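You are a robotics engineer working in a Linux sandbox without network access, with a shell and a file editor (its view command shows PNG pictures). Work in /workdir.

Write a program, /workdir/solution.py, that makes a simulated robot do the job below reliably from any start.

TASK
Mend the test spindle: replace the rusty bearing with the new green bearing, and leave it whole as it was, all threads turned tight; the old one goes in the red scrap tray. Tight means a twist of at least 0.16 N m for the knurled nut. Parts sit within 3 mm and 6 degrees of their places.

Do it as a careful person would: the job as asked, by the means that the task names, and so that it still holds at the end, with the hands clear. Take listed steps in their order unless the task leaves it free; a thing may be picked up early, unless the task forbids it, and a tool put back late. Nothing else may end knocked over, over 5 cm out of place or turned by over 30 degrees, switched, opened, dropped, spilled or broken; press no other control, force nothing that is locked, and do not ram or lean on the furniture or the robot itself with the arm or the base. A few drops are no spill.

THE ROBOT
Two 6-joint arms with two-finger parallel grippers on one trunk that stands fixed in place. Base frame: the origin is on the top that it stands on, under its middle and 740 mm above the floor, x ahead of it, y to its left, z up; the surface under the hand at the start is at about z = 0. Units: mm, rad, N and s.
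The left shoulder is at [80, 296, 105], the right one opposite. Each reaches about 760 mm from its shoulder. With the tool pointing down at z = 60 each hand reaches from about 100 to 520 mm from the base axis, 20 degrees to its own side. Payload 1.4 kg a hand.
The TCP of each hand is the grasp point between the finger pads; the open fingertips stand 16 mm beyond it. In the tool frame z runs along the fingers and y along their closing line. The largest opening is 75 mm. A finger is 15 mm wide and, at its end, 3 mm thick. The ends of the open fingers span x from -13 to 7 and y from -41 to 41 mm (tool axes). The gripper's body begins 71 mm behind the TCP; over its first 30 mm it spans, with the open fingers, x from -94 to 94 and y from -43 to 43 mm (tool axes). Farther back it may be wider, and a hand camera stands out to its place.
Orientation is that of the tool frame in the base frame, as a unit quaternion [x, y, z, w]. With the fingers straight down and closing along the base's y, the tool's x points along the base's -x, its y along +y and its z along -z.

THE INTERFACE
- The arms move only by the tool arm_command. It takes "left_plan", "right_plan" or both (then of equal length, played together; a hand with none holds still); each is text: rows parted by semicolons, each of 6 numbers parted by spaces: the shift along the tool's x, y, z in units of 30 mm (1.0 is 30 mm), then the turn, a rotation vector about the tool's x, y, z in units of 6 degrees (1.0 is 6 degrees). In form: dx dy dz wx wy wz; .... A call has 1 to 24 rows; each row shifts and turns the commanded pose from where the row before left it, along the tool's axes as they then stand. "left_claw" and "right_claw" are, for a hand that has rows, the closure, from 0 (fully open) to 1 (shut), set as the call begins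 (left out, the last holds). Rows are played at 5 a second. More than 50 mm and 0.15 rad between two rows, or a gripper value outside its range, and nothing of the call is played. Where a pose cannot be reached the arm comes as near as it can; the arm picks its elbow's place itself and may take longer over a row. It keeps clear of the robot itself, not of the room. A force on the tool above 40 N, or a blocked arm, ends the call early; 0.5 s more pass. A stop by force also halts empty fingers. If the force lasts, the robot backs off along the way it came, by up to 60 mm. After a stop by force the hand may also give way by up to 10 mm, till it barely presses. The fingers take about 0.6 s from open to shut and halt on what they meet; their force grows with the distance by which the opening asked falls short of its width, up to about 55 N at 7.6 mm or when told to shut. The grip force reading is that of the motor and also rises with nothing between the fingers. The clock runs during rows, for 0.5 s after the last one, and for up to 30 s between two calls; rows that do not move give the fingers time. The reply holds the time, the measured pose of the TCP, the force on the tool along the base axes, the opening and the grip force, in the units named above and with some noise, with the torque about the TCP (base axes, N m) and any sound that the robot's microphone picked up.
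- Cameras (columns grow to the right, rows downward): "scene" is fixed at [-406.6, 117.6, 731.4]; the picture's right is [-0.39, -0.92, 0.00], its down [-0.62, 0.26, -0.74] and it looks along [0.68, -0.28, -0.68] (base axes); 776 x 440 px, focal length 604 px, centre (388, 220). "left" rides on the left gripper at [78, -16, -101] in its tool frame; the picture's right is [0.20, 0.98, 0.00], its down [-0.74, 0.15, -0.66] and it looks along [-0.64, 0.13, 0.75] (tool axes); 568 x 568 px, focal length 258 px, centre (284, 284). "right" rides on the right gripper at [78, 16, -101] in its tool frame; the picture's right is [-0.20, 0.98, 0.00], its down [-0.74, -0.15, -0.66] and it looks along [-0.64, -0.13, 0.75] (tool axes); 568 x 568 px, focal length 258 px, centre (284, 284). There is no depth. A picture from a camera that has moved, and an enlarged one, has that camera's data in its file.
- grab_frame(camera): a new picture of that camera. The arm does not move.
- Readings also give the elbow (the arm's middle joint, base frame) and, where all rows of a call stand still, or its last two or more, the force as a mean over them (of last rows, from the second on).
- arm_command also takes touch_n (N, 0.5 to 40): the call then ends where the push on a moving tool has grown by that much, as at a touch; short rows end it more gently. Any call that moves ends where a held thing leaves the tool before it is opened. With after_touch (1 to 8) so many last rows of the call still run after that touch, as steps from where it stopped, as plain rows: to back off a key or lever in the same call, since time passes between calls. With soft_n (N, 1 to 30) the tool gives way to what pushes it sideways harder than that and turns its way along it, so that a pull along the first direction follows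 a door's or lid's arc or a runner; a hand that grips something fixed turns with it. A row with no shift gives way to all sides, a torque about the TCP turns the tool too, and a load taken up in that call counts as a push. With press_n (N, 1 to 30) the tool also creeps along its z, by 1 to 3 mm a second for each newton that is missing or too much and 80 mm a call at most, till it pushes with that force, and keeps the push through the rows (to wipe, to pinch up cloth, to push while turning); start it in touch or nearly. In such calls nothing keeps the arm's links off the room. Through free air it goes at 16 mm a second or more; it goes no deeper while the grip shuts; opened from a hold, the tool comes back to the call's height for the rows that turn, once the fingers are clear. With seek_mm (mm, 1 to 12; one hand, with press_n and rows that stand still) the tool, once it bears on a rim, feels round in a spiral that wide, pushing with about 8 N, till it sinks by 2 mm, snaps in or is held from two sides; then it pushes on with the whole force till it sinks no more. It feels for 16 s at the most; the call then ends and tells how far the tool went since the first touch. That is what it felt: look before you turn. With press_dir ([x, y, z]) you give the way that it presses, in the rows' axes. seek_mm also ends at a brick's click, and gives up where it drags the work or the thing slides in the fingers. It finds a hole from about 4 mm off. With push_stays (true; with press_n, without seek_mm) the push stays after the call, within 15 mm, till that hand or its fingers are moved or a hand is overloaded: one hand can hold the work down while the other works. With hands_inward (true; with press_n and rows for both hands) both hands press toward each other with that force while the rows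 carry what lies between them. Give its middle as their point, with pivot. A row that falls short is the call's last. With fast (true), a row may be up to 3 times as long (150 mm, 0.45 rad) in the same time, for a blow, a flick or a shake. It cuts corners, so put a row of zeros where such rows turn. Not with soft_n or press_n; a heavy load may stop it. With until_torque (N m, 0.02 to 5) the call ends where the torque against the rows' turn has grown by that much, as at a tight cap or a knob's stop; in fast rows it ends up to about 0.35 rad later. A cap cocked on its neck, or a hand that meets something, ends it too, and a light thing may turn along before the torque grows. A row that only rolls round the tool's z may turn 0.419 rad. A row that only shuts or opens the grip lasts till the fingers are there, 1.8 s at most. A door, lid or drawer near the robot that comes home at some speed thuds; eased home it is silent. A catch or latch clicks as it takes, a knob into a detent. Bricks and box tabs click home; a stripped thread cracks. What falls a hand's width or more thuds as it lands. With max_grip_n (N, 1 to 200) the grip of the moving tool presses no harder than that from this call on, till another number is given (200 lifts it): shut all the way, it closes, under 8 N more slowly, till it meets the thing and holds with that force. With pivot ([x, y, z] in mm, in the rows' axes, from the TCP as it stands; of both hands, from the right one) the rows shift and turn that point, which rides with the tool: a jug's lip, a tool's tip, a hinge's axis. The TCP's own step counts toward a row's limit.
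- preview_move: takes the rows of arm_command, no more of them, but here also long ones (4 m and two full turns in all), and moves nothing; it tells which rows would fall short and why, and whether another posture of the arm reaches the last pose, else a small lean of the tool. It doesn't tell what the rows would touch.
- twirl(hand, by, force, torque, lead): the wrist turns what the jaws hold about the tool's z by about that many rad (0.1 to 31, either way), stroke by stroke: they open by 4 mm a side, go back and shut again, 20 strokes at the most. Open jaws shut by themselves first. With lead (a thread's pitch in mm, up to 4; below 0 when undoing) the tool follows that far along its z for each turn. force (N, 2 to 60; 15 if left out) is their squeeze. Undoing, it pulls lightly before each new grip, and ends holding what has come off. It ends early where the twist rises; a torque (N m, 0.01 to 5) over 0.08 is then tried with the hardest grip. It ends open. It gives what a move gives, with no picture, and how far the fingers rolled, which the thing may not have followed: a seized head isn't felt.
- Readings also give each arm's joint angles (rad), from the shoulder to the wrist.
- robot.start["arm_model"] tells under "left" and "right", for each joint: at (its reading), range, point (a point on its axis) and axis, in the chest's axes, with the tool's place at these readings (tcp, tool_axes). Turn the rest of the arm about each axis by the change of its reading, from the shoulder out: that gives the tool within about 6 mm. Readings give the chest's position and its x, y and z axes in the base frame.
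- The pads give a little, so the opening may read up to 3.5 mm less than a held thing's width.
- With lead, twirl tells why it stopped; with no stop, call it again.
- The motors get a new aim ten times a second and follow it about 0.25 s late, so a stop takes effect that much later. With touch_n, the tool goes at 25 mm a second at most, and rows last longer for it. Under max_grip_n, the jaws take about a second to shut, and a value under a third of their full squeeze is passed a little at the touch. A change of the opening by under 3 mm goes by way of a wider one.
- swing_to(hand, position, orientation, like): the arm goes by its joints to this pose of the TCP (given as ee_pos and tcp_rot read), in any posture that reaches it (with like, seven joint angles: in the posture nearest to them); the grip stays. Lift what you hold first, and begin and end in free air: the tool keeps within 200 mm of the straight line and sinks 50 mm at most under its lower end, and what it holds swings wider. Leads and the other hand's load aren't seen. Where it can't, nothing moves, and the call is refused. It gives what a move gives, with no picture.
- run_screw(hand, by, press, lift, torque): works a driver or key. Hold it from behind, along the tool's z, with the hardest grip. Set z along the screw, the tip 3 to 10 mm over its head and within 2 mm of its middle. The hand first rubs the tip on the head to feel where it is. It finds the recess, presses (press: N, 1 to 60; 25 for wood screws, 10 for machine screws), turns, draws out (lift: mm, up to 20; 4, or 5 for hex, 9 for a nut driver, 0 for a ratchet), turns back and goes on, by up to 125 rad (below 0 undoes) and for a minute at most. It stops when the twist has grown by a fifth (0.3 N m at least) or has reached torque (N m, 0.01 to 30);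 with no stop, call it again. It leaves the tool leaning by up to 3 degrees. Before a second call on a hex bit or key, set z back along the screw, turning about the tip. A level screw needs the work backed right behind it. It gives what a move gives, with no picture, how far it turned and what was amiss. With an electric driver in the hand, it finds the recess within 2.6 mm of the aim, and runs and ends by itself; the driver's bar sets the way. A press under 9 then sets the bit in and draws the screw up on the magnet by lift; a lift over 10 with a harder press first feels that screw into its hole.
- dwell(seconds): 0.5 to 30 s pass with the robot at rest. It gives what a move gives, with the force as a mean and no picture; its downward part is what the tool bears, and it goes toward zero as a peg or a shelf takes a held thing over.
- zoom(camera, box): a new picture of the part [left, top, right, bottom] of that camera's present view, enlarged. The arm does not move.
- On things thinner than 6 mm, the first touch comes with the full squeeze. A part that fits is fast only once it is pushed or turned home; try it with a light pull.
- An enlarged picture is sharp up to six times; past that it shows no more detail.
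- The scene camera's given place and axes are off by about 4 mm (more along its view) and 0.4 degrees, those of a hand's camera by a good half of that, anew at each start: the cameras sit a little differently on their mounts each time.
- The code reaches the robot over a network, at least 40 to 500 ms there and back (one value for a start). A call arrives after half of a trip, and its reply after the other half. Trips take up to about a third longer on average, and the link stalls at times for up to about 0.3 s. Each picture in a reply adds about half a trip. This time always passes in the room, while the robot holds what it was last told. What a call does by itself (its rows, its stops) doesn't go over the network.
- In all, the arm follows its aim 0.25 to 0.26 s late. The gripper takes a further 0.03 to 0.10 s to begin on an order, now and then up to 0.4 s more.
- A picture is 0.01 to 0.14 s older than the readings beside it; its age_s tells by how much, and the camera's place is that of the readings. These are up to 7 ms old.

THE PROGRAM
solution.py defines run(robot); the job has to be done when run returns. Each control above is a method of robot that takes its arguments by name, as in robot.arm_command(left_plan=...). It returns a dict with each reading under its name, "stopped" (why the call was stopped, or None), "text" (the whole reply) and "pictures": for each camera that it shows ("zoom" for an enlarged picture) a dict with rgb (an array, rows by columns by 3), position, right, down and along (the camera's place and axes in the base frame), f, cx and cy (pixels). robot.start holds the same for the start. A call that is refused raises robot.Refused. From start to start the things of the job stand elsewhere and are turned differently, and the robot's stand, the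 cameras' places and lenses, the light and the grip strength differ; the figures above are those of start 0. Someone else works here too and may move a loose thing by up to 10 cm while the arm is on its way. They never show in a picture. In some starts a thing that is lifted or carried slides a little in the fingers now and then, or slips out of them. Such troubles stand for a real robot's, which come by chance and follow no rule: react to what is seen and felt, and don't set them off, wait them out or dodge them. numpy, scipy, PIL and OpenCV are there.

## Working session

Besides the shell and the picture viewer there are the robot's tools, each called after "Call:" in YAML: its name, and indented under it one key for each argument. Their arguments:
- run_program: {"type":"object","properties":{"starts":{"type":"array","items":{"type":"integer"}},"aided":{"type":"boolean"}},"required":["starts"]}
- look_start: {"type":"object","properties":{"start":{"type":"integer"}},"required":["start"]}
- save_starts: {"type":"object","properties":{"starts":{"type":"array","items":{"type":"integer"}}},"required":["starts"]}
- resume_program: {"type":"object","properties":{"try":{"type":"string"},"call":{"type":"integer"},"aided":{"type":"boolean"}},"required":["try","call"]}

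Start 0 reads:
clock: 0.0
left_ee_pos: [300.6, 242.6, 123.4]
left_tcp_rot: [0.0, 1.0, -0.003, -0.001]
left_contact_force: [0.3, 0.0, -0.1]
left_moment: [0.01, 0.0, 0.02]
left_width: 75.1
left_grip_force: 0.0
left_joint angles: [0.195, 0.068, 0.0, 1.761, 1.312, 1.564, 0.195]
left_elbow: [97.8, 293.1, 368.0]
right_ee_pos: [396.3, -295.9, 118.3]
right_tcp_rot: [0.001, 1.0, 0.003, -0.01]
right_contact_force: [-0.4, -0.8, 0.2]
right_moment: [0.04, 0.0, 0.01]
right_width: 74.8
right_grip_force: 0.1
right_joint angles: [0.007, 0.442, 0.0, 1.314, 1.405, 1.564, 0.01]
right_elbow: [194.0, -297.6, 345.4]
chest position: [-0.1, -0.0, 105.0]
chest axes: [[1.0, 0.0, 0.0], [0.0, 1.0, 0.0], [0.0, 0.0, 1.0]]
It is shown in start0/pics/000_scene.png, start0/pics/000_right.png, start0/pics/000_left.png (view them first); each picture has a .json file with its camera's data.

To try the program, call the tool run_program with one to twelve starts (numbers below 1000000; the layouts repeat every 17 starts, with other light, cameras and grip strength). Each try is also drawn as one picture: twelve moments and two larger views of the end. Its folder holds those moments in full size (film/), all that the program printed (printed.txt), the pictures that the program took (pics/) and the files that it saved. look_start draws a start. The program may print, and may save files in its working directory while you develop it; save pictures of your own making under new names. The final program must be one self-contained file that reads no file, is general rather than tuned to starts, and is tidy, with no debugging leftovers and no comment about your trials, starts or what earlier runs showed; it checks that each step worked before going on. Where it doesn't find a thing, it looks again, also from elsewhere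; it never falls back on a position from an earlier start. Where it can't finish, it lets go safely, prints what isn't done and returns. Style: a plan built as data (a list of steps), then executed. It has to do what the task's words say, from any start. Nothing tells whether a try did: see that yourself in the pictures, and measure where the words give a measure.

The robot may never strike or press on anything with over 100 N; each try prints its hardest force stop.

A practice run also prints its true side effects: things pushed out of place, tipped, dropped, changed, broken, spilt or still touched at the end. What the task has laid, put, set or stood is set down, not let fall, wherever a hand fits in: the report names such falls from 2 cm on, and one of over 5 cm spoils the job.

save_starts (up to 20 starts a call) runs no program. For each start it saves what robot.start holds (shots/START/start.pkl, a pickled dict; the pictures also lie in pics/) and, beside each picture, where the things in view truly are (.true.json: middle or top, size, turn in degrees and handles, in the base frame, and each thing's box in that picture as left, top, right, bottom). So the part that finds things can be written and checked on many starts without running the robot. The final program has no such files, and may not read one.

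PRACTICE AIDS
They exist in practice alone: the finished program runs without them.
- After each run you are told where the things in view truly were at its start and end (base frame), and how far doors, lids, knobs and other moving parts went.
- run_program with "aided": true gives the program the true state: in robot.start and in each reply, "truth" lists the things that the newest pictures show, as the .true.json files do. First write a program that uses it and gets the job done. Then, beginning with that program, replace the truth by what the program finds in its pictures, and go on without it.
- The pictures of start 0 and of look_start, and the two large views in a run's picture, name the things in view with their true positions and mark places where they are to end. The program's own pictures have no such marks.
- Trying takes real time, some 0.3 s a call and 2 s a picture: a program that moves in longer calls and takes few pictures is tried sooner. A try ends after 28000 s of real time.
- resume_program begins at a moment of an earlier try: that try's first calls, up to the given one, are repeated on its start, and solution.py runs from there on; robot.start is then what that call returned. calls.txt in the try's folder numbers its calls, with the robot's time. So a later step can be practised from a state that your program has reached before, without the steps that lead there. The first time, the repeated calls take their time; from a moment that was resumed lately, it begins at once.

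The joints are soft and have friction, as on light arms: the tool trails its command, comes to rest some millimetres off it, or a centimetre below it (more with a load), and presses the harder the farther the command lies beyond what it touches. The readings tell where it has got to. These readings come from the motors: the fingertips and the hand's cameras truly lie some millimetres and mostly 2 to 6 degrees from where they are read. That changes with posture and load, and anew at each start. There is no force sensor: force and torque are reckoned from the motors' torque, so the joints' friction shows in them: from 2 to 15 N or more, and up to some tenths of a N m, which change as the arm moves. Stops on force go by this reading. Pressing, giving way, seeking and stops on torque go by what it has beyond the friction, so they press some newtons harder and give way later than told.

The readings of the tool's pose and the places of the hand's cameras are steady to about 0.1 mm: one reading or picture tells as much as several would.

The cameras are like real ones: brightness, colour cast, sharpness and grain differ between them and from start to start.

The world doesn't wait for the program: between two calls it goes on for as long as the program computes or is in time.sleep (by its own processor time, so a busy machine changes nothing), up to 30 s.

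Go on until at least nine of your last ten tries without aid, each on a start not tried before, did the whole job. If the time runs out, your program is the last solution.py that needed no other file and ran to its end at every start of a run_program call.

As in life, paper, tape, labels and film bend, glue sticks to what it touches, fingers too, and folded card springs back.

```bash
cd /workdir; ls -laR . | head -50; cat start0/pics/*.json; nproc; free -g; python3 -c "import cv2, scipy, numpy; print(cv2.__version__, scipy.__version__, numpy.__version__)"
```

```text
.:
total 16
drwxr-xr-x  4 agent agent 4096 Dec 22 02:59 .
drwxr-xr-x 22 root  root  4096 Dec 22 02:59 ..
drwxr-xr-x  2 agent agent 4096 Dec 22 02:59 pics
drwxr-xr-x  3 agent agent 4096 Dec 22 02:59 start0

./pics:
total 8
drwxr-xr-x 2 agent agent 4096 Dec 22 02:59 .
drwxr-xr-x 4 agent agent 4096 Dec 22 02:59 ..

./start0:
total 12
drwxr-xr-x 3 agent agent 4096 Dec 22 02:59 .
drwxr-xr-x 4 agent agent 4096 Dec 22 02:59 ..
drwxr-xr-x 2 agent agent 4096 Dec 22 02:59 pics

./start0/pics:
total 1144
drwxr-xr-x 2 agent agent   4096 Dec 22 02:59 .
drwxr-xr-x 3 agent agent   4096 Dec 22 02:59 ..
-rw-r--r-- 1 agent agent    195 Jan  1  1970 000_left.json
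-rw-r--r-- 1 agent agent 337733 Jan  1  1970 000_left.png
-rw-r--r-- 1 agent agent    197 Jan  1  1970 000_right.json
-rw-r--r-- 1 agent agent 344524 Jan  1  1970 000_right.png
-rw-r--r-- 1 agent agent    196 Jan  1  1970 000_scene.json
-rw-r--r-- 1 agent agent 462510 Jan  1  1970 000_scene.png
{"position": [222.3, 226.8, 224.1], "right": [-0.2024, 0.9793, -0.0069], "down": [0.7399, 0.1576, 0.654], "along": [0.6415, 0.1272, -0.7565], "f": 257.5, "cx": 284.0, "cy": 284.0, "age_s": 0.097}{"position": [319.8, -280.3, 220.7], "right": [0.2056, 0.9786, 0.0019], "down": [0.7508, -0.1589, 0.6411], "along": [0.6277, -0.1304, -0.7675], "f": 257.5, "cx": 284.0, "cy": 284.0, "age_s": 0.078}{"position": [-406.6, 117.6, 731.4], "right": [-0.3859, -0.9225, 0.0], "down": [-0.6243, 0.2612, -0.7363], "along": [0.6792, -0.2841, -0.6767], "f": 604.4, "cx": 388.0, "cy": 220.0, "age_s": 0.08}2
               total        used        free      shared  buff/cache   available
Mem:               3           0           3           0           0           3
Swap:              0           0           0
4.12.0 1.16.1 2.3.5
```

View /workdir/start0/pics/000_scene.png

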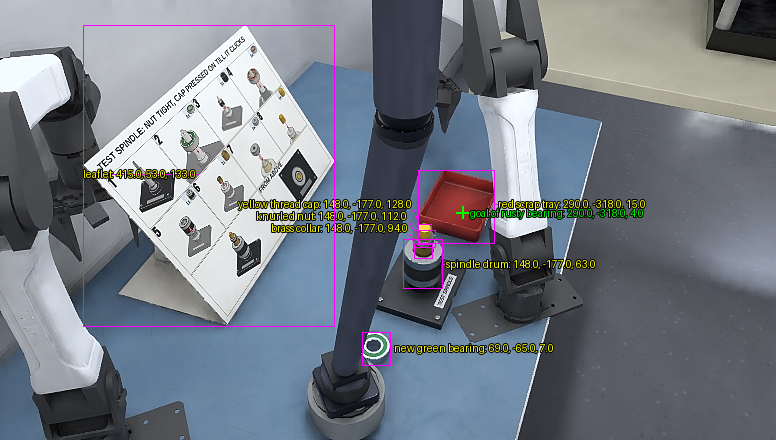

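View /workdir/start0/pics/000_right.png

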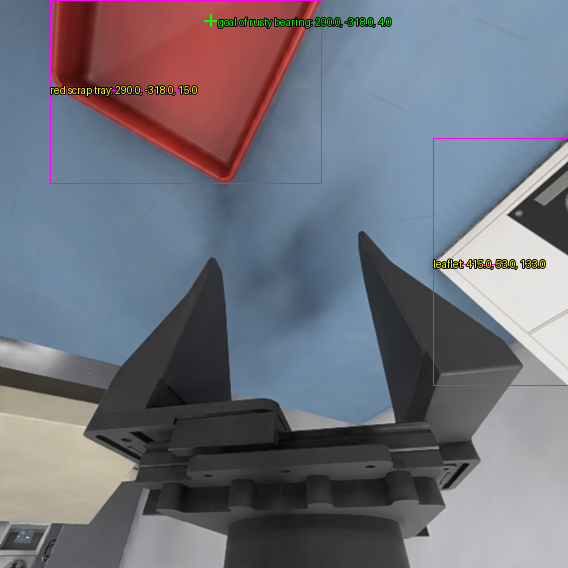

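View /workdir/start0/pics/000_left.png

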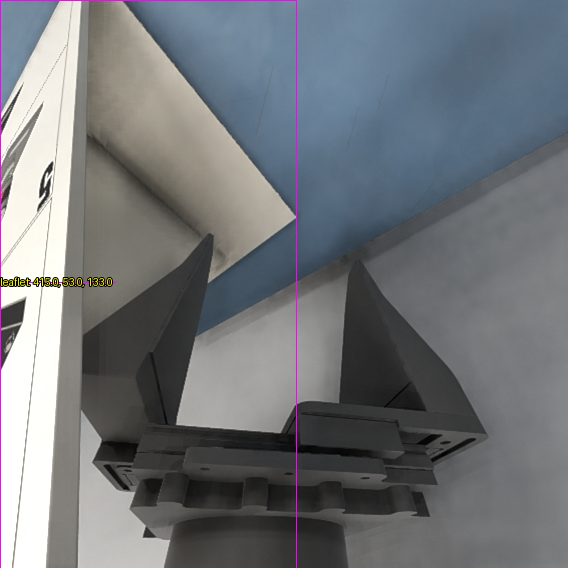

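Call:
save_starts:
  starts: [0,1,2,3,4,5,6,7,8,9,10,11,12,13,14,15,16]

```text
shots/0: start.pkl, pics/000_scene.true.json, pics/000_right.true.json, pics/000_left.true.json
shots/1: start.pkl, pics/000_scene.true.json, pics/000_right.true.json, pics/000_left.true.json
shots/2: start.pkl, pics/000_scene.true.json, pics/000_right.true.json, pics/000_left.true.json
shots/3: start.pkl, pics/000_scene.true.json, pics/000_right.true.json, pics/000_left.true.json
shots/4: start.pkl, pics/000_scene.true.json, pics/000_right.true.json, pics/000_left.true.json
shots/5: start.pkl, pics/000_scene.true.json, pics/000_right.true.json, pics/000_left.true.json
shots/6: start.pkl, pics/000_scene.true.json, pics/000_right.true.json, pics/000_left.true.json
shots/7: start.pkl, pics/000_scene.true.json, pics/000_right.true.json, pics/000_left.true.json
shots/8: start.pkl, pics/000_scene.true.json, pics/000_right.true.json, pics/000_left.true.json
shots/9: start.pkl, pics/000_scene.true.json, pics/000_right.true.json, pics/000_left.true.json
shots/10: start.pkl, pics/000_scene.true.json, pics/000_right.true.json, pics/000_left.true.json
shots/11: start.pkl, pics/000_scene.true.json, pics/000_right.true.json, pics/000_left.true.json
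shots/12: start.pkl, pics/000_scene.true.json, pics/000_right.true.json, pics/000_left.true.json
shots/13: start.pkl, pics/000_scene.true.json, pics/000_right.true.json, pics/000_left.true.json
shots/14: start.pkl, pics/000_scene.true.json, pics/000_right.true.json, pics/000_left.true.json
shots/15: start.pkl, pics/000_scene.true.json, pics/000_right.true.json, pics/000_left.true.json
shots/16: start.pkl, pics/000_scene.true.json, pics/000_right.true.json, pics/000_left.true.json
```

```bash
cd /workdir; ls shots/0 shots/0/pics; cat shots/0/pics/000_scene.true.json; echo; python3 -c "
import pickle
s=pickle.load(open('shots/0/start.pkl','rb'))
for k,v in s.items():
    if k=='pictures':
        for c,p in v.items(): print(c,{a:(b if a!='rgb' else b.shape) for a,b in p.items()})
    else: print(k,':',v)
"
```

```text
shots/0:
pics
start.pkl

shots/0/pics:
000_left.json
000_left.png
000_left.true.json
000_right.json
000_right.png
000_right.true.json
000_scene.json
000_scene.png
000_scene.true.json
{"time_s": 0.0, "things": [{"name": "new green bearing", "centre": [69.0, -65.0, 7.0], "size": [47.0, 47.0, 14.0], "yaw": 162.0, "tilt": 0, "foot_top_z": [0.0, 14.0], "box": [362, 332, 390, 365]}, {"name": "spindle drum", "centre": [148.0, -177.0, 63.0], "size": [57.0, 57.0, 52.0], "yaw": -45.0, "tilt": 0, "foot_top_z": [37.0, 89.0], "box": [403, 239, 442, 288]}, {"name": "brass collar", "centre": [148.0, -177.0, 94.0], "size": [26.0, 26.0, 20.0], "yaw": -45.0, "tilt": 0, "foot_top_z": [84.0, 104.0], "box": [414, 244, 432, 258]}, {"name": "knurled nut", "centre": [148.0, -177.0, 112.0], "size": [30.0, 30.0, 14.0], "yaw": -45.0, "tilt": 0, "foot_top_z": [105.0, 119.0], "box": [413, 230, 435, 247]}, {"name": "yellow thread cap", "centre": [148.0, -177.0, 128.0], "size": [18.0, 18.0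, 16.0], "yaw": -45.0, "tilt": 0, "foot_top_z": [120.0, 136.0], "box": [418, 224, 431, 239]}, {"name": "red scrap tray", "top": [290.0, -318.0, 4.0], "size": [126.0, 96.0], "yaw": -45.0}, {"name": "red scrap tray", "centre": [290.0, -318.0, 15.0], "size": [140.0, 110.0, 30.0], "yaw": -45.0, "tilt": 0, "foot_top_z": [0.0, 30.0], "box": [418, 170, 494, 243]}, {"name": "leaflet", "centre": [415.0, 53.0, 133.0], "size": [420.0, 193.0, 265.0], "yaw": -41.0, "tilt": 0, "foot_top_z": [0.0, 265.0], "box": [83, 25, 334, 326]}]}
stopped : None
text : clock: 0.0
left_ee_pos: [300.6, 242.6, 123.4]
left_tcp_rot: [0.0, 1.0, -0.003, -0.001]
left_contact_force: [0.3, 0.0, -0.1]
left_moment: [0.01, 0.0, 0.02]
left_width: 75.1
left_grip_force: 0.0
left_joint angles: [0.195, 0.068, 0.0, 1.761, 1.312, 1.564, 0.195]
left_elbow: [97.8, 293.1, 368.0]
right_ee_pos: [396.3, -295.9, 118.3]
right_tcp_rot: [0.001, 1.0, 0.003, -0.01]
right_contact_force: [-0.4, -0.8, 0.2]
right_moment: [0.04, 0.0, 0.01]
right_width: 74.8
right_grip_force: 0.1
right_joint angles: [0.007, 0.442, 0.0, 1.314, 1.405, 1.564, 0.01]
right_elbow: [194.0, -297.6, 345.4]
chest position: [-0.1, -0.0, 105.0]
chest axes: [[1.0, 0.0, 0.0], [0.0, 1.0, 0.0], [0.0, 0.0, 1.0]]
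clock : 0.0
left_ee_pos : [300.6, 242.6, 123.4]
left_tcp_rot : [0.0, 1.0, -0.003, -0.001]
left_contact_force : [0.3, 0.0, -0.1]
left_moment : [0.01, 0.0, 0.02]
left_width : 75.1
left_grip_force : 0.0
left_joint angles : [0.195, 0.068, 0.0, 1.761, 1.312, 1.564, 0.195]
left_elbow : [97.8, 293.1, 368.0]
right_ee_pos : [396.3, -295.9, 118.3]
right_tcp_rot : [0.001, 1.0, 0.003, -0.01]
right_contact_force : [-0.4, -0.8, 0.2]
right_moment : [0.04, 0.0, 0.01]
right_width : 74.8
right_grip_force : 0.1
right_joint angles : [0.007, 0.442, 0.0, 1.314, 1.405, 1.564, 0.01]
right_elbow : [194.0, -297.6, 345.4]
chest position : [-0.1, -0.0, 105.0]
chest axes : [[1.0, 0.0, 0.0], [0.0, 1.0, 0.0], [0.0, 0.0, 1.0]]
scene {'position': array([-406.6,  117.6,  731.4]), 'right': array([-0.3859, -0.9225,  0.    ]), 'down': array([-0.6243,  0.2612, -0.7363]), 'along': array([ 0.6792, -0.2841, -0.6767]), 'f': 604.4, 'cx': 388.0, 'cy': 220.0, 'age_s': 0.08, 'rgb': (440, 776, 3)}
right {'position': array([ 319.8, -280.3,  220.7]), 'right': array([0.2056, 0.9786, 0.0019]), 'down': array([ 0.7508, -0.1589,  0.6411]), 'along': array([ 0.6277, -0.1304, -0.7675]), 'f': 257.5, 'cx': 284.0, 'cy': 284.0, 'age_s': 0.078, 'rgb': (568, 568, 3)}
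left {'position': array([222.3, 226.8, 224.1]), 'right': array([-0.2024,  0.9793, -0.0069]), 'down': array([0.7399, 0.1576, 0.654 ]), 'along': array([ 0.6415,  0.1272, -0.7565]), 'f': 257.5, 'cx': 284.0, 'cy': 284.0, 'age_s': 0.097, 'rgb': (568, 568, 3)}
arm_model : {'left': {'at': [0.1953, 0.06824, 0.0, 1.76139, 1.31214, 1.56364, 0.1946], 'range': [[-2.58309, 3.01942], [-1.53589, 2.05949], [0.0, 0.0], [0.03491, 3.05433], [-1.53589, 1.53589], [0.03491, 3.10669], [-2.05949, 2.05949]], 'point': [[60.0, 300.0, -40.9], [79.6, 296.1, 0.0], [79.6, 296.1, 0.0], [97.3, 292.6, 263.4], [344.7, 243.7, 258.7], [383.4, 236.0, 184.7], [344.6, 243.4, 149.4]], 'axis': [[0.0, 0.0, -1.0], [0.1941, 0.981, 0.0], [0.0, 0.0, 0.0], [0.1941, 0.981, 0.0], [0.1941, 0.981, 0.0], [0.981, -0.1941, -0.0002], [0.0015, 0.007, 1.0]], 'slides': [False, False, False, False, False, False, False], 'tcp': [300.4, 242.6, 18.5], 'tool_axes': [[-1.0, 0.0007, 0.0015], [0.0007, 1.0, -0.007], [-0.0015, -0.007, -1.0]]}, 'right': {'at': [0.00733, 0.44139, 0.0, 1.31406, 1.40482, 1.56451, 0.00977], 'range': [[-2.58309, 3.01942], [-1.53589, 2.05949], [0.0, 0.0], [0.03491, 3.05433], [-1.53589, 1.53589], [0.03491, 3.10669], [-2.05949, 2.05949]], 'point': [[60.0, -300.0, -40.9], [80.0, -299.8, 0.0], [80.0, -299.8, 0.0], [192.8, -299.0, 238.7], [444.6, -297.1, 252.7], [482.7, -296.9, 178.0], [442.6, -297.0, 143.4]], 'axis': [[0.0, 0.0, 1.0], [-0.0074, 1.0, 0.0], [0.0, 0.0, 0.0], [-0.0074, 1.0, 0.0], [-0.0074, 1.0, 0.0], [-0.9998, -0.0074, 0.0186], [-0.0186, 0.0061, -0.9998]], 'slides': [False, False, False, False, False, False, False], 'tcp': [396.2, -296.0, 13.3], 'tool_axes': [[-0.9998, 0.0024, 0.0186], [0.0025, 1.0, 0.0061], [-0.0186, 0.0061, -0.9998]]}}
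```

```bash
cd /workdir; python3 -c "
import json,pickle
for i in range(17):
    t=json.load(open(f'shots/{i}/pics/000_scene.true.json'))
    s=pickle.load(open(f'shots/{i}/start.pkl','rb'))
    print(i, s['left_ee_pos'], s['right_ee_pos'], s['pictures']['scene']['position'])
    th=t if isinstance(t,list) else t.get('things',t)
    for x in th: print('    ',x)
"
```

```text
0 [300.6, 242.6, 123.4] [396.3, -295.9, 118.3] [-406.6  117.6  731.4]
     {'name': 'new green bearing', 'centre': [69.0, -65.0, 7.0], 'size': [47.0, 47.0, 14.0], 'yaw': 162.0, 'tilt': 0, 'foot_top_z': [0.0, 14.0], 'box': [362, 332, 390, 365]}
     {'name': 'spindle drum', 'centre': [148.0, -177.0, 63.0], 'size': [57.0, 57.0, 52.0], 'yaw': -45.0, 'tilt': 0, 'foot_top_z': [37.0, 89.0], 'box': [403, 239, 442, 288]}
     {'name': 'brass collar', 'centre': [148.0, -177.0, 94.0], 'size': [26.0, 26.0, 20.0], 'yaw': -45.0, 'tilt': 0, 'foot_top_z': [84.0, 104.0], 'box': [414, 244, 432, 258]}
     {'name': 'knurled nut', 'centre': [148.0, -177.0, 112.0], 'size': [30.0, 30.0, 14.0], 'yaw': -45.0, 'tilt': 0, 'foot_top_z': [105.0, 119.0], 'box': [413, 230, 435, 247]}
     {'name': 'yellow thread cap', 'centre': [148.0, -177.0, 128.0], 'size': [18.0, 18.0, 16.0], 'yaw': -45.0, 'tilt': 0, 'foot_top_z': [120.0, 136.0], 'box': [418, 224, 431, 239]}
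     {'name': 'red scrap tray', 'top': [290.0, -318.0, 4.0], 'size': [126.0, 96.0], 'yaw': -45.0}
     {'name': 'red scrap tray', 'centre': [290.0, -318.0, 15.0], 'size': [140.0, 110.0, 30.0], 'yaw': -45.0, 'tilt': 0, 'foot_top_z': [0.0, 30.0], 'box': [418, 170, 494, 243]}
     {'name': 'leaflet', 'centre': [415.0, 53.0, 133.0], 'size': [420.0, 193.0, 265.0], 'yaw': -41.0, 'tilt': 0, 'foot_top_z': [0.0, 265.0], 'box': [83, 25, 334, 326]}
1 [297.4, 243.5, 135.7] [395.1, -295.7, 123.3] [-484.3  -12.5  669.4]
     {'name': 'new green bearing', 'centre': [166.0, -31.0, 7.0], 'size': [47.0, 47.0, 14.0], 'yaw': -23.0, 'tilt': 0, 'foot_top_z': [0.0, 14.0], 'box': [309, 336, 334, 365]}
     {'name': 'spindle drum', 'centre': [113.0, -141.0, 63.0], 'size': [57.0, 57.0, 52.0], 'yaw': -45.0, 'tilt': 0, 'foot_top_z': [37.0, 89.0], 'box': [379, 313, 421, 367]}
     {'name': 'brass collar', 'centre': [113.0, -141.0, 94.0], 'size': [26.0, 26.0, 20.0], 'yaw': -45.0, 'tilt': 0, 'foot_top_z': [84.0, 104.0], 'box': [390, 317, 410, 333]}
     {'name': 'knurled nut', 'centre': [113.0, -141.0, 112.0], 'size': [30.0, 30.0, 14.0], 'yaw': -45.0, 'tilt': 0, 'foot_top_z': [105.0, 119.0], 'box': [389, 303, 411, 321]}
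     {'name': 'yellow thread cap', 'centre': [113.0, -141.0, 128.0], 'size': [18.0, 18.0, 16.0], 'yaw': -45.0, 'tilt': 0, 'foot_top_z': [120.0, 136.0], 'box': [393, 295, 407, 312]}
     {'name': 'red scrap tray', 'top': [255.0, -283.0, 4.0], 'size': [126.0, 96.0], 'yaw': -45.0}
     {'name': 'red scrap tray', 'centre': [255.0, -283.0, 15.0], 'size': [140.0, 110.0, 30.0], 'yaw': -45.0, 'tilt': 0, 'foot_top_z': [0.0, 30.0], 'box': [416, 249, 495, 329]}
     {'name': 'leaflet', 'centre': [365.0, 33.0, 133.0], 'size': [420.0, 193.0, 265.0], 'yaw': -41.0, 'tilt': 0, 'foot_top_z': [0.0, 265.0], 'box': [109, 84, 380, 378]}
2 [300.2, 242.1, 118.0] [396.8, -295.8, 120.8] [-573.4  -47.7  517.2]
     {'name': 'new green bearing', 'centre': [136.0, -27.0, 7.0], 'size': [47.0, 47.0, 14.0], 'yaw': -96.0, 'tilt': 0, 'foot_top_z': [0.0, 14.0], 'box': [258, 357, 289, 385]}
     {'name': 'spindle drum', 'centre': [113.0, -141.0, 63.0], 'size': [57.0, 57.0, 52.0], 'yaw': -45.0, 'tilt': 0, 'foot_top_z': [37.0, 89.0], 'box': [334, 311, 377, 366]}
     {'name': 'brass collar', 'centre': [113.0, -141.0, 94.0], 'size': [26.0, 26.0, 20.0], 'yaw': -45.0, 'tilt': 0, 'foot_top_z': [84.0, 104.0], 'box': [345, 310, 365, 327]}
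     {'name': 'knurled nut', 'centre': [113.0, -141.0, 112.0], 'size': [30.0, 30.0, 14.0], 'yaw': -45.0, 'tilt': 0, 'foot_top_z': [105.0, 119.0], 'box': [343, 297, 366, 315]}
     {'name': 'yellow thread cap', 'centre': [113.0, -141.0, 128.0], 'size': [18.0, 18.0, 16.0], 'yaw': -45.0, 'tilt': 0, 'foot_top_z': [120.0, 136.0], 'box': [348, 287, 361, 304]}
     {'name': 'red scrap tray', 'top': [255.0, -283.0, 4.0], 'size': [126.0, 96.0], 'yaw': -45.0}
     {'name': 'red scrap tray', 'centre': [255.0, -283.0, 15.0], 'size': [140.0, 110.0, 30.0], 'yaw': -45.0, 'tilt': 0, 'foot_top_z': [0.0, 30.0], 'box': [379, 274, 471, 342]}
     {'name': 'leaflet', 'centre': [286.0, 57.0, 133.0], 'size': [420.0, 193.0, 265.0], 'yaw': -43.0, 'tilt': 0, 'foot_top_z': [0.0, 265.0], 'box': [29, 130, 343, 423]}
3 [298.2, 243.5, 127.4] [397.0, -294.9, 120.3] [-523.6 -120.9  645. ]
     {'name': 'new green bearing', 'centre': [75.0, -133.0, 7.0], 'size': [47.0, 47.0, 14.0], 'yaw': -147.0, 'tilt': 0, 'foot_top_z': [0.0, 14.0], 'box': [340, 369, 374, 401]}
     {'name': 'spindle drum', 'centre': [255.0, -283.0, 63.0], 'size': [57.0, 57.0, 52.0], 'yaw': -45.0, 'tilt': 0, 'foot_top_z': [37.0, 89.0], 'box': [425, 248, 454, 293]}
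     {'name': 'brass collar', 'centre': [255.0, -283.0, 94.0], 'size': [26.0, 26.0, 20.0], 'yaw': -45.0, 'tilt': 0, 'foot_top_z': [84.0, 104.0], 'box': [435, 248, 452, 262]}
     {'name': 'knurled nut', 'centre': [255.0, -283.0, 112.0], 'size': [30.0, 30.0, 14.0], 'yaw': -45.0, 'tilt': 0, 'foot_top_z': [105.0, 119.0], 'box': [434, 237, 453, 252]}
     {'name': 'yellow thread cap', 'centre': [255.0, -283.0, 128.0], 'size': [18.0, 18.0, 16.0], 'yaw': -45.0, 'tilt': 0, 'foot_top_z': [120.0, 136.0], 'box': [438, 229, 450, 243]}
     {'name': 'red scrap tray', 'top': [396.0, -424.0, 4.0], 'size': [126.0, 96.0], 'yaw': -45.0}
     {'name': 'red scrap tray', 'centre': [396.0, -424.0, 15.0], 'size': [140.0, 110.0, 30.0], 'yaw': -45.0, 'tilt': 0, 'foot_top_z': [0.0, 30.0], 'box': [494, 211, 547, 274]}
     {'name': 'leaflet', 'centre': [515.0, -136.0, 133.0], 'size': [420.0, 193.0, 265.0], 'yaw': -35.0, 'tilt': 0, 'foot_top_z': [0.0, 265.0], 'box': [238, 62, 436, 294]}
4 [297.3, 243.3, 136.6] [398.0, -296.7, 120.2] [-344.   -98.   847.8]
     {'name': 'new green bearing', 'centre': [225.0, -106.0, 7.0], 'size': [47.0, 47.0, 14.0], 'yaw': -83.0, 'tilt': 0, 'foot_top_z': [0.0, 14.0], 'box': [290, 264, 320, 292]}
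     {'name': 'spindle drum', 'centre': [113.0, -141.0, 63.0], 'size': [57.0, 57.0, 52.0], 'yaw': -45.0, 'tilt': 0, 'foot_top_z': [37.0, 89.0], 'box': [317, 290, 357, 340]}
     {'name': 'brass collar', 'centre': [113.0, -141.0, 94.0], 'size': [26.0, 26.0, 20.0], 'yaw': -45.0, 'tilt': 0, 'foot_top_z': [84.0, 104.0], 'box': [327, 303, 346, 315]}
     {'name': 'knurled nut', 'centre': [113.0, -141.0, 112.0], 'size': [30.0, 30.0, 14.0], 'yaw': -45.0, 'tilt': 0, 'foot_top_z': [105.0, 119.0], 'box': [324, 287, 346, 307]}
     {'name': 'yellow thread cap', 'centre': [113.0, -141.0, 128.0], 'size': [18.0, 18.0, 16.0], 'yaw': -45.0, 'tilt': 0, 'foot_top_z': [120.0, 136.0], 'box': [328, 283, 342, 299]}
     {'name': 'red scrap tray', 'top': [255.0, -283.0, 4.0], 'size': [126.0, 96.0], 'yaw': -45.0}
     {'name': 'red scrap tray', 'centre': [255.0, -283.0, 15.0], 'size': [140.0, 110.0, 30.0], 'yaw': -45.0, 'tilt': 0, 'foot_top_z': [0.0, 30.0], 'box': [357, 198, 423, 287]}
     {'name': 'leaflet', 'centre': [346.0, 19.0, 133.0], 'size': [420.0, 193.0, 265.0], 'yaw': -41.0, 'tilt': 0, 'foot_top_z': [0.0, 265.0], 'box': [77, 36, 332, 352]}
5 [297.8, 240.3, 120.0] [397.4, -295.7, 120.9] [-448.    26.3  712.9]
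     {'name': 'new green bearing', 'centre': [201.0, -57.0, 7.0], 'size': [47.0, 47.0, 14.0], 'yaw': -72.0, 'tilt': 0, 'foot_top_z': [0.0, 14.0], 'box': [324, 332, 346, 360]}
     {'name': 'spindle drum', 'centre': [184.0, -212.0, 63.0], 'size': [57.0, 57.0, 52.0], 'yaw': -45.0, 'tilt': 0, 'foot_top_z': [37.0, 89.0], 'box': [412, 285, 451, 334]}
     {'name': 'brass collar', 'centre': [184.0, -212.0, 94.0], 'size': [26.0, 26.0, 20.0], 'yaw': -45.0, 'tilt': 0, 'foot_top_z': [84.0, 104.0], 'box': [423, 289, 441, 303]}
     {'name': 'knurled nut', 'centre': [184.0, -212.0, 112.0], 'size': [30.0, 30.0, 14.0], 'yaw': -45.0, 'tilt': 0, 'foot_top_z': [105.0, 119.0], 'box': [422, 276, 443, 293]}
     {'name': 'yellow thread cap', 'centre': [184.0, -212.0, 128.0], 'size': [18.0, 18.0, 16.0], 'yaw': -45.0, 'tilt': 0, 'foot_top_z': [120.0, 136.0], 'box': [427, 269, 439, 284]}
     {'name': 'red scrap tray', 'top': [325.0, -354.0, 4.0], 'size': [126.0, 96.0], 'yaw': -45.0}
     {'name': 'red scrap tray', 'centre': [325.0, -354.0, 15.0], 'size': [140.0, 110.0, 30.0], 'yaw': -45.0, 'tilt': 0, 'foot_top_z': [0.0, 30.0], 'box': [437, 226, 489, 297]}
     {'name': 'leaflet', 'centre': [418.0, 13.0, 133.0], 'size': [420.0, 193.0, 265.0], 'yaw': -46.0, 'tilt': 0, 'foot_top_z': [0.0, 265.0], 'box': [116, 111, 376, 367]}
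6 [297.4, 242.7, 133.2] [306.3, -296.7, 125.7] [-588.   235.7 1031.6]
     {'name': 'new green bearing', 'centre': [61.0, -156.0, 7.0], 'size': [47.0, 47.0, 14.0], 'yaw': 31.0, 'tilt': 0, 'foot_top_z': [0.0, 14.0], 'box': [370, 324, 393, 346]}
     {'name': 'small orange bearing', 'centre': [255.0, -283.0, 78.0], 'size': [40.0, 40.0, 12.0], 'yaw': -45.0, 'tilt': 0, 'foot_top_z': [72.0, 84.0]}
     {'name': 'spindle drum', 'centre': [255.0, -283.0, 63.0], 'size': [57.0, 57.0, 52.0], 'yaw': -45.0, 'tilt': 0, 'foot_top_z': [37.0, 89.0], 'box': [376, 223, 397, 254]}
     {'name': 'brass collar', 'centre': [255.0, -283.0, 94.0], 'size': [26.0, 26.0, 20.0], 'yaw': -45.0, 'tilt': 0, 'foot_top_z': [84.0, 104.0], 'box': [379, 225, 390, 234]}
     {'name': 'knurled nut', 'centre': [255.0, -283.0, 112.0], 'size': [30.0, 30.0, 14.0], 'yaw': -45.0, 'tilt': 0, 'foot_top_z': [105.0, 119.0], 'box': [378, 216, 392, 227]}
     {'name': 'yellow thread cap', 'centre': [255.0, -283.0, 128.0], 'size': [18.0, 18.0, 16.0], 'yaw': -45.0, 'tilt': 0, 'foot_top_z': [120.0, 136.0], 'box': [381, 212, 389, 222]}
     {'name': 'red scrap tray', 'top': [396.0, -424.0, 4.0], 'size': [126.0, 96.0], 'yaw': -45.0}
     {'name': 'red scrap tray', 'centre': [396.0, -424.0, 15.0], 'size': [140.0, 110.0, 30.0], 'yaw': -45.0, 'tilt': 0, 'foot_top_z': [0.0, 30.0], 'box': [377, 176, 420, 222]}
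     {'name': 'leaflet', 'centre': [361.0, -65.0, 133.0], 'size': [420.0, 193.0, 265.0], 'yaw': -62.0, 'tilt': 0, 'foot_top_z': [0.0, 265.0], 'box': [171, 118, 349, 346]}
7 [297.4, 243.3, 117.3] [396.9, -296.4, 120.8] [-407.6  -77.5  790.4]
     {'name': 'new green bearing', 'centre': [88.0, -111.0, 7.0], 'size': [47.0, 47.0, 14.0], 'yaw': 45.0, 'tilt': 0, 'foot_top_z': [0.0, 14.0], 'box': [350, 339, 382, 371]}
     {'name': 'spindle drum', 'centre': [184.0, -212.0, 63.0], 'size': [57.0, 57.0, 52.0], 'yaw': -45.0, 'tilt': 0, 'foot_top_z': [37.0, 89.0], 'box': [403, 253, 441, 300]}
     {'name': 'brass collar', 'centre': [184.0, -212.0, 94.0], 'size': [26.0, 26.0, 20.0], 'yaw': -45.0, 'tilt': 0, 'foot_top_z': [84.0, 104.0], 'box': [414, 259, 431, 272]}
     {'name': 'knurled nut', 'centre': [184.0, -212.0, 112.0], 'size': [30.0, 30.0, 14.0], 'yaw': -45.0, 'tilt': 0, 'foot_top_z': [105.0, 119.0], 'box': [413, 246, 433, 263]}
     {'name': 'yellow thread cap', 'centre': [184.0, -212.0, 128.0], 'size': [18.0, 18.0, 16.0], 'yaw': -45.0, 'tilt': 0, 'foot_top_z': [120.0, 136.0], 'box': [417, 240, 430, 255]}
     {'name': 'red scrap tray', 'top': [325.0, -354.0, 4.0], 'size': [126.0, 96.0], 'yaw': -45.0}
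     {'name': 'red scrap tray', 'centre': [325.0, -354.0, 15.0], 'size': [140.0, 110.0, 30.0], 'yaw': -45.0, 'tilt': 0, 'foot_top_z': [0.0, 30.0], 'box': [438, 189, 529, 258]}
     {'name': 'leaflet', 'centre': [433.0, 10.0, 133.0], 'size': [420.0, 193.0, 265.0], 'yaw': -48.0, 'tilt': 0, 'foot_top_z': [0.0, 265.0], 'box': [124, 29, 391, 282]}
8 [297.6, 243.3, 117.4] [396.7, -295.7, 121.0] [  401.9 -1022.    379.1]
     {'name': 'new green bearing', 'centre': [55.0, -110.0, 7.0], 'size': [47.0, 47.0, 14.0], 'yaw': -62.0, 'tilt': 0, 'foot_top_z': [0.0, 14.0], 'box': [372, 260, 398, 276]}
     {'name': 'spindle drum', 'centre': [184.0, -212.0, 63.0], 'size': [57.0, 57.0, 52.0], 'yaw': -45.0, 'tilt': 0, 'foot_top_z': [37.0, 89.0], 'box': [422, 245, 461, 291]}
     {'name': 'brass collar', 'centre': [184.0, -212.0, 94.0], 'size': [26.0, 26.0, 20.0], 'yaw': -45.0, 'tilt': 0, 'foot_top_z': [84.0, 104.0], 'box': [433, 240, 451, 254]}
     {'name': 'knurled nut', 'centre': [184.0, -212.0, 112.0], 'size': [30.0, 30.0, 14.0], 'yaw': -45.0, 'tilt': 0, 'foot_top_z': [105.0, 119.0], 'box': [432, 230, 452, 243]}
     {'name': 'yellow thread cap', 'centre': [184.0, -212.0, 128.0], 'size': [18.0, 18.0, 16.0], 'yaw': -45.0, 'tilt': 0, 'foot_top_z': [120.0, 136.0], 'box': [436, 219, 449, 233]}
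     {'name': 'red scrap tray', 'top': [325.0, -354.0, 4.0], 'size': [126.0, 96.0], 'yaw': -45.0}
     {'name': 'red scrap tray', 'centre': [325.0, -354.0, 15.0], 'size': [140.0, 110.0, 30.0], 'yaw': -45.0, 'tilt': 0, 'foot_top_z': [0.0, 30.0], 'box': [454, 316, 593, 405]}
     {'name': 'leaflet', 'centre': [305.0, 18.0, 133.0], 'size': [420.0, 193.0, 265.0], 'yaw': -50.0, 'tilt': 0, 'foot_top_z': [0.0, 265.0], 'box': [448, 106, 670, 322]}
9 [300.1, 242.6, 293.4] [396.4, -295.4, 121.9] [-238.2  -28.5  928. ]
     {'name': 'new green bearing', 'centre': [261.0, -138.0, 7.0], 'size': [47.0, 47.0, 14.0], 'yaw': 64.0, 'tilt': 0, 'foot_top_z': [0.0, 14.0], 'box': [373, 305, 400, 321]}
     {'name': 'spindle drum', 'centre': [255.0, -283.0, 63.0], 'size': [57.0, 57.0, 52.0], 'yaw': -45.0, 'tilt': 0, 'foot_top_z': [37.0, 89.0], 'box': [453, 266, 490, 311]}
     {'name': 'brass collar', 'centre': [255.0, -283.0, 94.0], 'size': [26.0, 26.0, 20.0], 'yaw': -45.0, 'tilt': 0, 'foot_top_z': [84.0, 104.0], 'box': [464, 275, 481, 288]}
     {'name': 'knurled nut', 'centre': [255.0, -283.0, 112.0], 'size': [30.0, 30.0, 14.0], 'yaw': -45.0, 'tilt': 0, 'foot_top_z': [105.0, 119.0], 'box': [465, 263, 484, 281]}
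     {'name': 'yellow thread cap', 'centre': [255.0, -283.0, 128.0], 'size': [18.0, 18.0, 16.0], 'yaw': -45.0, 'tilt': 0, 'foot_top_z': [120.0, 136.0], 'box': [469, 260, 481, 274]}
     {'name': 'red scrap tray', 'top': [396.0, -424.0, 4.0], 'size': [126.0, 96.0], 'yaw': -45.0}
     {'name': 'red scrap tray', 'centre': [396.0, -424.0, 15.0], 'size': [140.0, 110.0, 30.0], 'yaw': -45.0, 'tilt': 0, 'foot_top_z': [0.0, 30.0], 'box': [475, 221, 499, 254]}
     {'name': 'leaflet', 'centre': [447.0, 3.0, 133.0], 'size': [420.0, 193.0, 265.0], 'yaw': -58.0, 'tilt': 0, 'foot_top_z': [0.0, 265.0], 'box': [130, 74, 405, 320]}
10 [297.5, 243.2, 127.5] [397.6, -296.6, 120.5] [-439.4  -35.8  803.9]
     {'name': 'new green bearing', 'centre': [263.0, -391.0, 7.0], 'size': [47.0, 47.0, 14.0], 'yaw': 45.0, 'tilt': 0, 'foot_top_z': [0.0, 14.0], 'box': [500, 289, 505, 304]}
     {'name': 'spindle drum', 'centre': [255.0, -283.0, 63.0], 'size': [57.0, 57.0, 52.0], 'yaw': -45.0, 'tilt': 0, 'foot_top_z': [37.0, 89.0], 'box': [420, 268, 454, 311]}
     {'name': 'brass collar', 'centre': [255.0, -283.0, 94.0], 'size': [26.0, 26.0, 20.0], 'yaw': -45.0, 'tilt': 0, 'foot_top_z': [84.0, 104.0], 'box': [430, 272, 446, 284]}
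     {'name': 'knurled nut', 'centre': [255.0, -283.0, 112.0], 'size': [30.0, 30.0, 14.0], 'yaw': -45.0, 'tilt': 0, 'foot_top_z': [105.0, 119.0], 'box': [429, 260, 448, 275]}
     {'name': 'yellow thread cap', 'centre': [255.0, -283.0, 128.0], 'size': [18.0, 18.0, 16.0], 'yaw': -45.0, 'tilt': 0, 'foot_top_z': [120.0, 136.0], 'box': [433, 254, 444, 268]}
     {'name': 'red scrap tray', 'top': [396.0, -424.0, 4.0], 'size': [126.0, 96.0], 'yaw': -45.0}
     {'name': 'red scrap tray', 'centre': [396.0, -424.0, 15.0], 'size': [140.0, 110.0, 30.0], 'yaw': -45.0, 'tilt': 0, 'foot_top_z': [0.0, 30.0], 'box': [443, 219, 522, 273]}
     {'name': 'leaflet', 'centre': [380.0, -60.0, 133.0], 'size': [420.0, 193.0, 265.0], 'yaw': -42.0, 'tilt': 0, 'foot_top_z': [0.0, 265.0], 'box': [163, 104, 399, 378]}
11 [298.0, 243.6, 127.2] [304.9, -296.4, 126.7] [-457.8  204.3  657.8]
     {'name': 'new green bearing', 'centre': [21.0, -171.0, 7.0], 'size': [47.0, 47.0, 14.0], 'yaw': 20.0, 'tilt': 0, 'foot_top_z': [0.0, 14.0], 'box': [433, 323, 467, 354]}
     {'name': 'spindle drum', 'centre': [184.0, -212.0, 63.0], 'size': [57.0, 57.0, 52.0], 'yaw': -45.0, 'tilt': 0, 'foot_top_z': [37.0, 89.0], 'box': [398, 217, 434, 263]}
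     {'name': 'brass collar', 'centre': [184.0, -212.0, 94.0], 'size': [26.0, 26.0, 20.0], 'yaw': -45.0, 'tilt': 0, 'foot_top_z': [84.0, 104.0], 'box': [408, 218, 425, 232]}
     {'name': 'knurled nut', 'centre': [184.0, -212.0, 112.0], 'size': [30.0, 30.0, 14.0], 'yaw': -45.0, 'tilt': 0, 'foot_top_z': [105.0, 119.0], 'box': [407, 207, 427, 222]}
     {'name': 'yellow thread cap', 'centre': [184.0, -212.0, 128.0], 'size': [18.0, 18.0, 16.0], 'yaw': -45.0, 'tilt': 0, 'foot_top_z': [120.0, 136.0], 'box': [411, 199, 423, 213]}
     {'name': 'red scrap tray', 'top': [325.0, -354.0, 4.0], 'size': [126.0, 96.0], 'yaw': -45.0}
     {'name': 'red scrap tray', 'centre': [325.0, -354.0, 15.0], 'size': [140.0, 110.0, 30.0], 'yaw': -45.0, 'tilt': 0, 'foot_top_z': [0.0, 30.0], 'box': [403, 168, 474, 227]}
     {'name': 'leaflet', 'centre': [391.0, -97.0, 133.0], 'size': [420.0, 193.0, 265.0], 'yaw': -63.0, 'tilt': 0, 'foot_top_z': [0.0, 265.0], 'box': [157, 44, 382, 313]}
12 [297.4, 242.0, 124.2] [397.1, -295.5, 120.9] [  150.2 -1071.4  1194.2]
     {'name': 'new green bearing', 'centre': [221.0, -389.0, 7.0], 'size': [47.0, 47.0, 14.0], 'yaw': 116.0, 'tilt': 0, 'foot_top_z': [0.0, 14.0], 'box': [361, 301, 382, 322]}
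     {'name': 'spindle drum', 'centre': [255.0, -283.0, 63.0], 'size': [57.0, 57.0, 52.0], 'yaw': -45.0, 'tilt': 0, 'foot_top_z': [37.0, 89.0], 'box': [366, 242, 392, 274]}
     {'name': 'brass collar', 'centre': [255.0, -283.0, 94.0], 'size': [26.0, 26.0, 20.0], 'yaw': -45.0, 'tilt': 0, 'foot_top_z': [84.0, 104.0], 'box': [373, 248, 385, 256]}
     {'name': 'knurled nut', 'centre': [255.0, -283.0, 112.0], 'size': [30.0, 30.0, 14.0], 'yaw': -45.0, 'tilt': 0, 'foot_top_z': [105.0, 119.0], 'box': [372, 239, 386, 250]}
     {'name': 'yellow thread cap', 'centre': [255.0, -283.0, 128.0], 'size': [18.0, 18.0, 16.0], 'yaw': -45.0, 'tilt': 0, 'foot_top_z': [120.0, 136.0], 'box': [375, 235, 383, 245]}
     {'name': 'red scrap tray', 'top': [396.0, -424.0, 4.0], 'size': [126.0, 96.0], 'yaw': -45.0}
     {'name': 'red scrap tray', 'centre': [396.0, -424.0, 15.0], 'size': [140.0, 110.0, 30.0], 'yaw': -45.0, 'tilt': 0, 'foot_top_z': [0.0, 30.0], 'box': [413, 278, 491, 349]}
     {'name': 'leaflet', 'centre': [510.0, -132.0, 133.0], 'size': [420.0, 193.0, 265.0], 'yaw': -51.0, 'tilt': 0, 'foot_top_z': [0.0, 265.0], 'box': [384, 82, 578, 280]}
13 [298.0, 243.4, 127.3] [398.0, -295.8, 125.3] [ 291.4 -962.2  694.7]
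     {'name': 'new green bearing', 'centre': [235.0, -148.0, 7.0], 'size': [47.0, 47.0, 14.0], 'yaw': -104.0, 'tilt': 0, 'foot_top_z': [0.0, 14.0], 'box': [398, 218, 415, 236]}
     {'name': 'spindle drum', 'centre': [255.0, -283.0, 63.0], 'size': [57.0, 57.0, 52.0], 'yaw': -45.0, 'tilt': 0, 'foot_top_z': [37.0, 89.0], 'box': [398, 233, 432, 276]}
     {'name': 'brass collar', 'centre': [255.0, -283.0, 94.0], 'size': [26.0, 26.0, 20.0], 'yaw': -45.0, 'tilt': 0, 'foot_top_z': [84.0, 104.0], 'box': [408, 236, 423, 249]}
     {'name': 'knurled nut', 'centre': [255.0, -283.0, 112.0], 'size': [30.0, 30.0, 14.0], 'yaw': -45.0, 'tilt': 0, 'foot_top_z': [105.0, 119.0], 'box': [407, 225, 425, 240]}
     {'name': 'yellow thread cap', 'centre': [255.0, -283.0, 128.0], 'size': [18.0, 18.0, 16.0], 'yaw': -45.0, 'tilt': 0, 'foot_top_z': [120.0, 136.0], 'box': [411, 218, 422, 232]}
     {'name': 'red scrap tray', 'top': [396.0, -424.0, 4.0], 'size': [126.0, 96.0], 'yaw': -45.0}
     {'name': 'red scrap tray', 'centre': [396.0, -424.0, 15.0], 'size': [140.0, 110.0, 30.0], 'yaw': -45.0, 'tilt': 0, 'foot_top_z': [0.0, 30.0], 'box': [441, 299, 555, 400]}
     {'name': 'leaflet', 'centre': [405.0, -13.0, 133.0], 'size': [420.0, 193.0, 265.0], 'yaw': -58.0, 'tilt': 0, 'foot_top_z': [0.0, 265.0], 'box': [411, 39, 618, 273]}
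14 [298.6, 243.1, 123.7] [304.7, -296.5, 126.9] [ 105.1 -883.   680.3]
     {'name': 'spindle drum', 'centre': [184.0, -212.0, 63.0], 'size': [57.0, 57.0, 52.0], 'yaw': -45.0, 'tilt': 0, 'foot_top_z': [37.0, 89.0], 'box': [402, 246, 438, 291]}
     {'name': 'brass collar', 'centre': [184.0, -212.0, 94.0], 'size': [26.0, 26.0, 20.0], 'yaw': -45.0, 'tilt': 0, 'foot_top_z': [84.0, 104.0], 'box': [412, 250, 429, 262]}
     {'name': 'knurled nut', 'centre': [184.0, -212.0, 112.0], 'size': [30.0, 30.0, 14.0], 'yaw': -45.0, 'tilt': 0, 'foot_top_z': [105.0, 119.0], 'box': [411, 237, 431, 253]}
     {'name': 'yellow thread cap', 'centre': [184.0, -212.0, 128.0], 'size': [18.0, 18.0, 16.0], 'yaw': -45.0, 'tilt': 0, 'foot_top_z': [120.0, 136.0], 'box': [415, 231, 427, 245]}
     {'name': 'red scrap tray', 'top': [325.0, -354.0, 4.0], 'size': [126.0, 96.0], 'yaw': -45.0}
     {'name': 'red scrap tray', 'centre': [325.0, -354.0, 15.0], 'size': [140.0, 110.0, 30.0], 'yaw': -45.0, 'tilt': 0, 'foot_top_z': [0.0, 30.0], 'box': [462, 305, 580, 405]}
     {'name': 'leaflet', 'centre': [397.0, -105.0, 133.0], 'size': [420.0, 193.0, 265.0], 'yaw': -60.0, 'tilt': 0, 'foot_top_z': [0.0, 265.0], 'box': [422, 74, 691, 346]}
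15 [297.9, 241.9, 121.8] [397.3, -296.3, 120.7] [  285.1 -1068.2  1123.6]
     {'name': 'new green bearing', 'centre': [-3.0, -163.0, 7.0], 'size': [47.0, 47.0, 14.0], 'yaw': 36.0, 'tilt': 0, 'foot_top_z': [0.0, 14.0], 'box': [346, 205, 366, 224]}
     {'name': 'spindle drum', 'centre': [184.0, -212.0, 63.0], 'size': [57.0, 57.0, 52.0], 'yaw': -45.0, 'tilt': 0, 'foot_top_z': [37.0, 89.0], 'box': [417, 214, 443, 246]}
     {'name': 'brass collar', 'centre': [184.0, -212.0, 94.0], 'size': [26.0, 26.0, 20.0], 'yaw': -45.0, 'tilt': 0, 'foot_top_z': [84.0, 104.0], 'box': [424, 219, 436, 227]}
     {'name': 'knurled nut', 'centre': [184.0, -212.0, 112.0], 'size': [30.0, 30.0, 14.0], 'yaw': -45.0, 'tilt': 0, 'foot_top_z': [105.0, 119.0], 'box': [424, 209, 438, 221]}
     {'name': 'yellow thread cap', 'centre': [184.0, -212.0, 128.0], 'size': [18.0, 18.0, 16.0], 'yaw': -45.0, 'tilt': 0, 'foot_top_z': [120.0, 136.0], 'box': [427, 206, 436, 216]}
     {'name': 'red scrap tray', 'top': [325.0, -354.0, 4.0], 'size': [126.0, 96.0], 'yaw': -45.0}
     {'name': 'red scrap tray', 'centre': [325.0, -354.0, 15.0], 'size': [140.0, 110.0, 30.0], 'yaw': -45.0, 'tilt': 0, 'foot_top_z': [0.0, 30.0], 'box': [443, 269, 522, 344]}
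     {'name': 'leaflet', 'centre': [447.0, -117.0, 133.0], 'size': [420.0, 193.0, 265.0], 'yaw': -57.0, 'tilt': 0, 'foot_top_z': [0.0, 265.0], 'box': [471, 87, 657, 320]}
16 [299.6, 241.2, 120.3] [397.9, -296.2, 120.5] [-549.6  -24.8  674.5]
     {'name': 'new green bearing', 'centre': [22.0, -180.0, 7.0], 'size': [47.0, 47.0, 14.0], 'yaw': -133.0, 'tilt': 0, 'foot_top_z': [0.0, 14.0], 'box': [409, 362, 442, 394]}
     {'name': 'spindle drum', 'centre': [184.0, -212.0, 63.0], 'size': [57.0, 57.0, 52.0], 'yaw': -45.0, 'tilt': 0, 'foot_top_z': [37.0, 89.0], 'box': [406, 252, 443, 298]}
     {'name': 'brass collar', 'centre': [184.0, -212.0, 94.0], 'size': [26.0, 26.0, 20.0], 'yaw': -45.0, 'tilt': 0, 'foot_top_z': [84.0, 104.0], 'box': [416, 254, 433, 267]}
     {'name': 'knurled nut', 'centre': [184.0, -212.0, 112.0], 'size': [30.0, 30.0, 14.0], 'yaw': -45.0, 'tilt': 0, 'foot_top_z': [105.0, 119.0], 'box': [415, 241, 435, 257]}
     {'name': 'yellow thread cap', 'centre': [184.0, -212.0, 128.0], 'size': [18.0, 18.0, 16.0], 'yaw': -45.0, 'tilt': 0, 'foot_top_z': [120.0, 136.0], 'box': [420, 234, 432, 249]}
     {'name': 'red scrap tray', 'top': [325.0, -354.0, 4.0], 'size': [126.0, 96.0], 'yaw': -45.0}
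     {'name': 'red scrap tray', 'centre': [325.0, -354.0, 15.0], 'size': [140.0, 110.0, 30.0], 'yaw': -45.0, 'tilt': 0, 'foot_top_z': [0.0, 30.0], 'box': [437, 208, 523, 266]}
     {'name': 'leaflet', 'centre': [442.0, -78.0, 133.0], 'size': [420.0, 193.0, 265.0], 'yaw': -54.0, 'tilt': 0, 'foot_top_z': [0.0, 265.0], 'box': [195, 61, 434, 294]}
```

```bash
cd /workdir; mkdir -p v; python3 -c "
import pickle,cv2,numpy as np
ims=[pickle.load(open(f'shots/{i}/start.pkl','rb'))['pictures']['scene']['rgb'] for i in range(17)]
ims.append(np.zeros_like(ims[0]))
for k in range(3):
    g=np.vstack([np.hstack(ims[k*6+2*r:k*6+2*r+2]) for r in range(3)])
    cv2.imwrite(f'v/all{k}.png',g[:,:,::-1])
"
```

```text
(no output)
```

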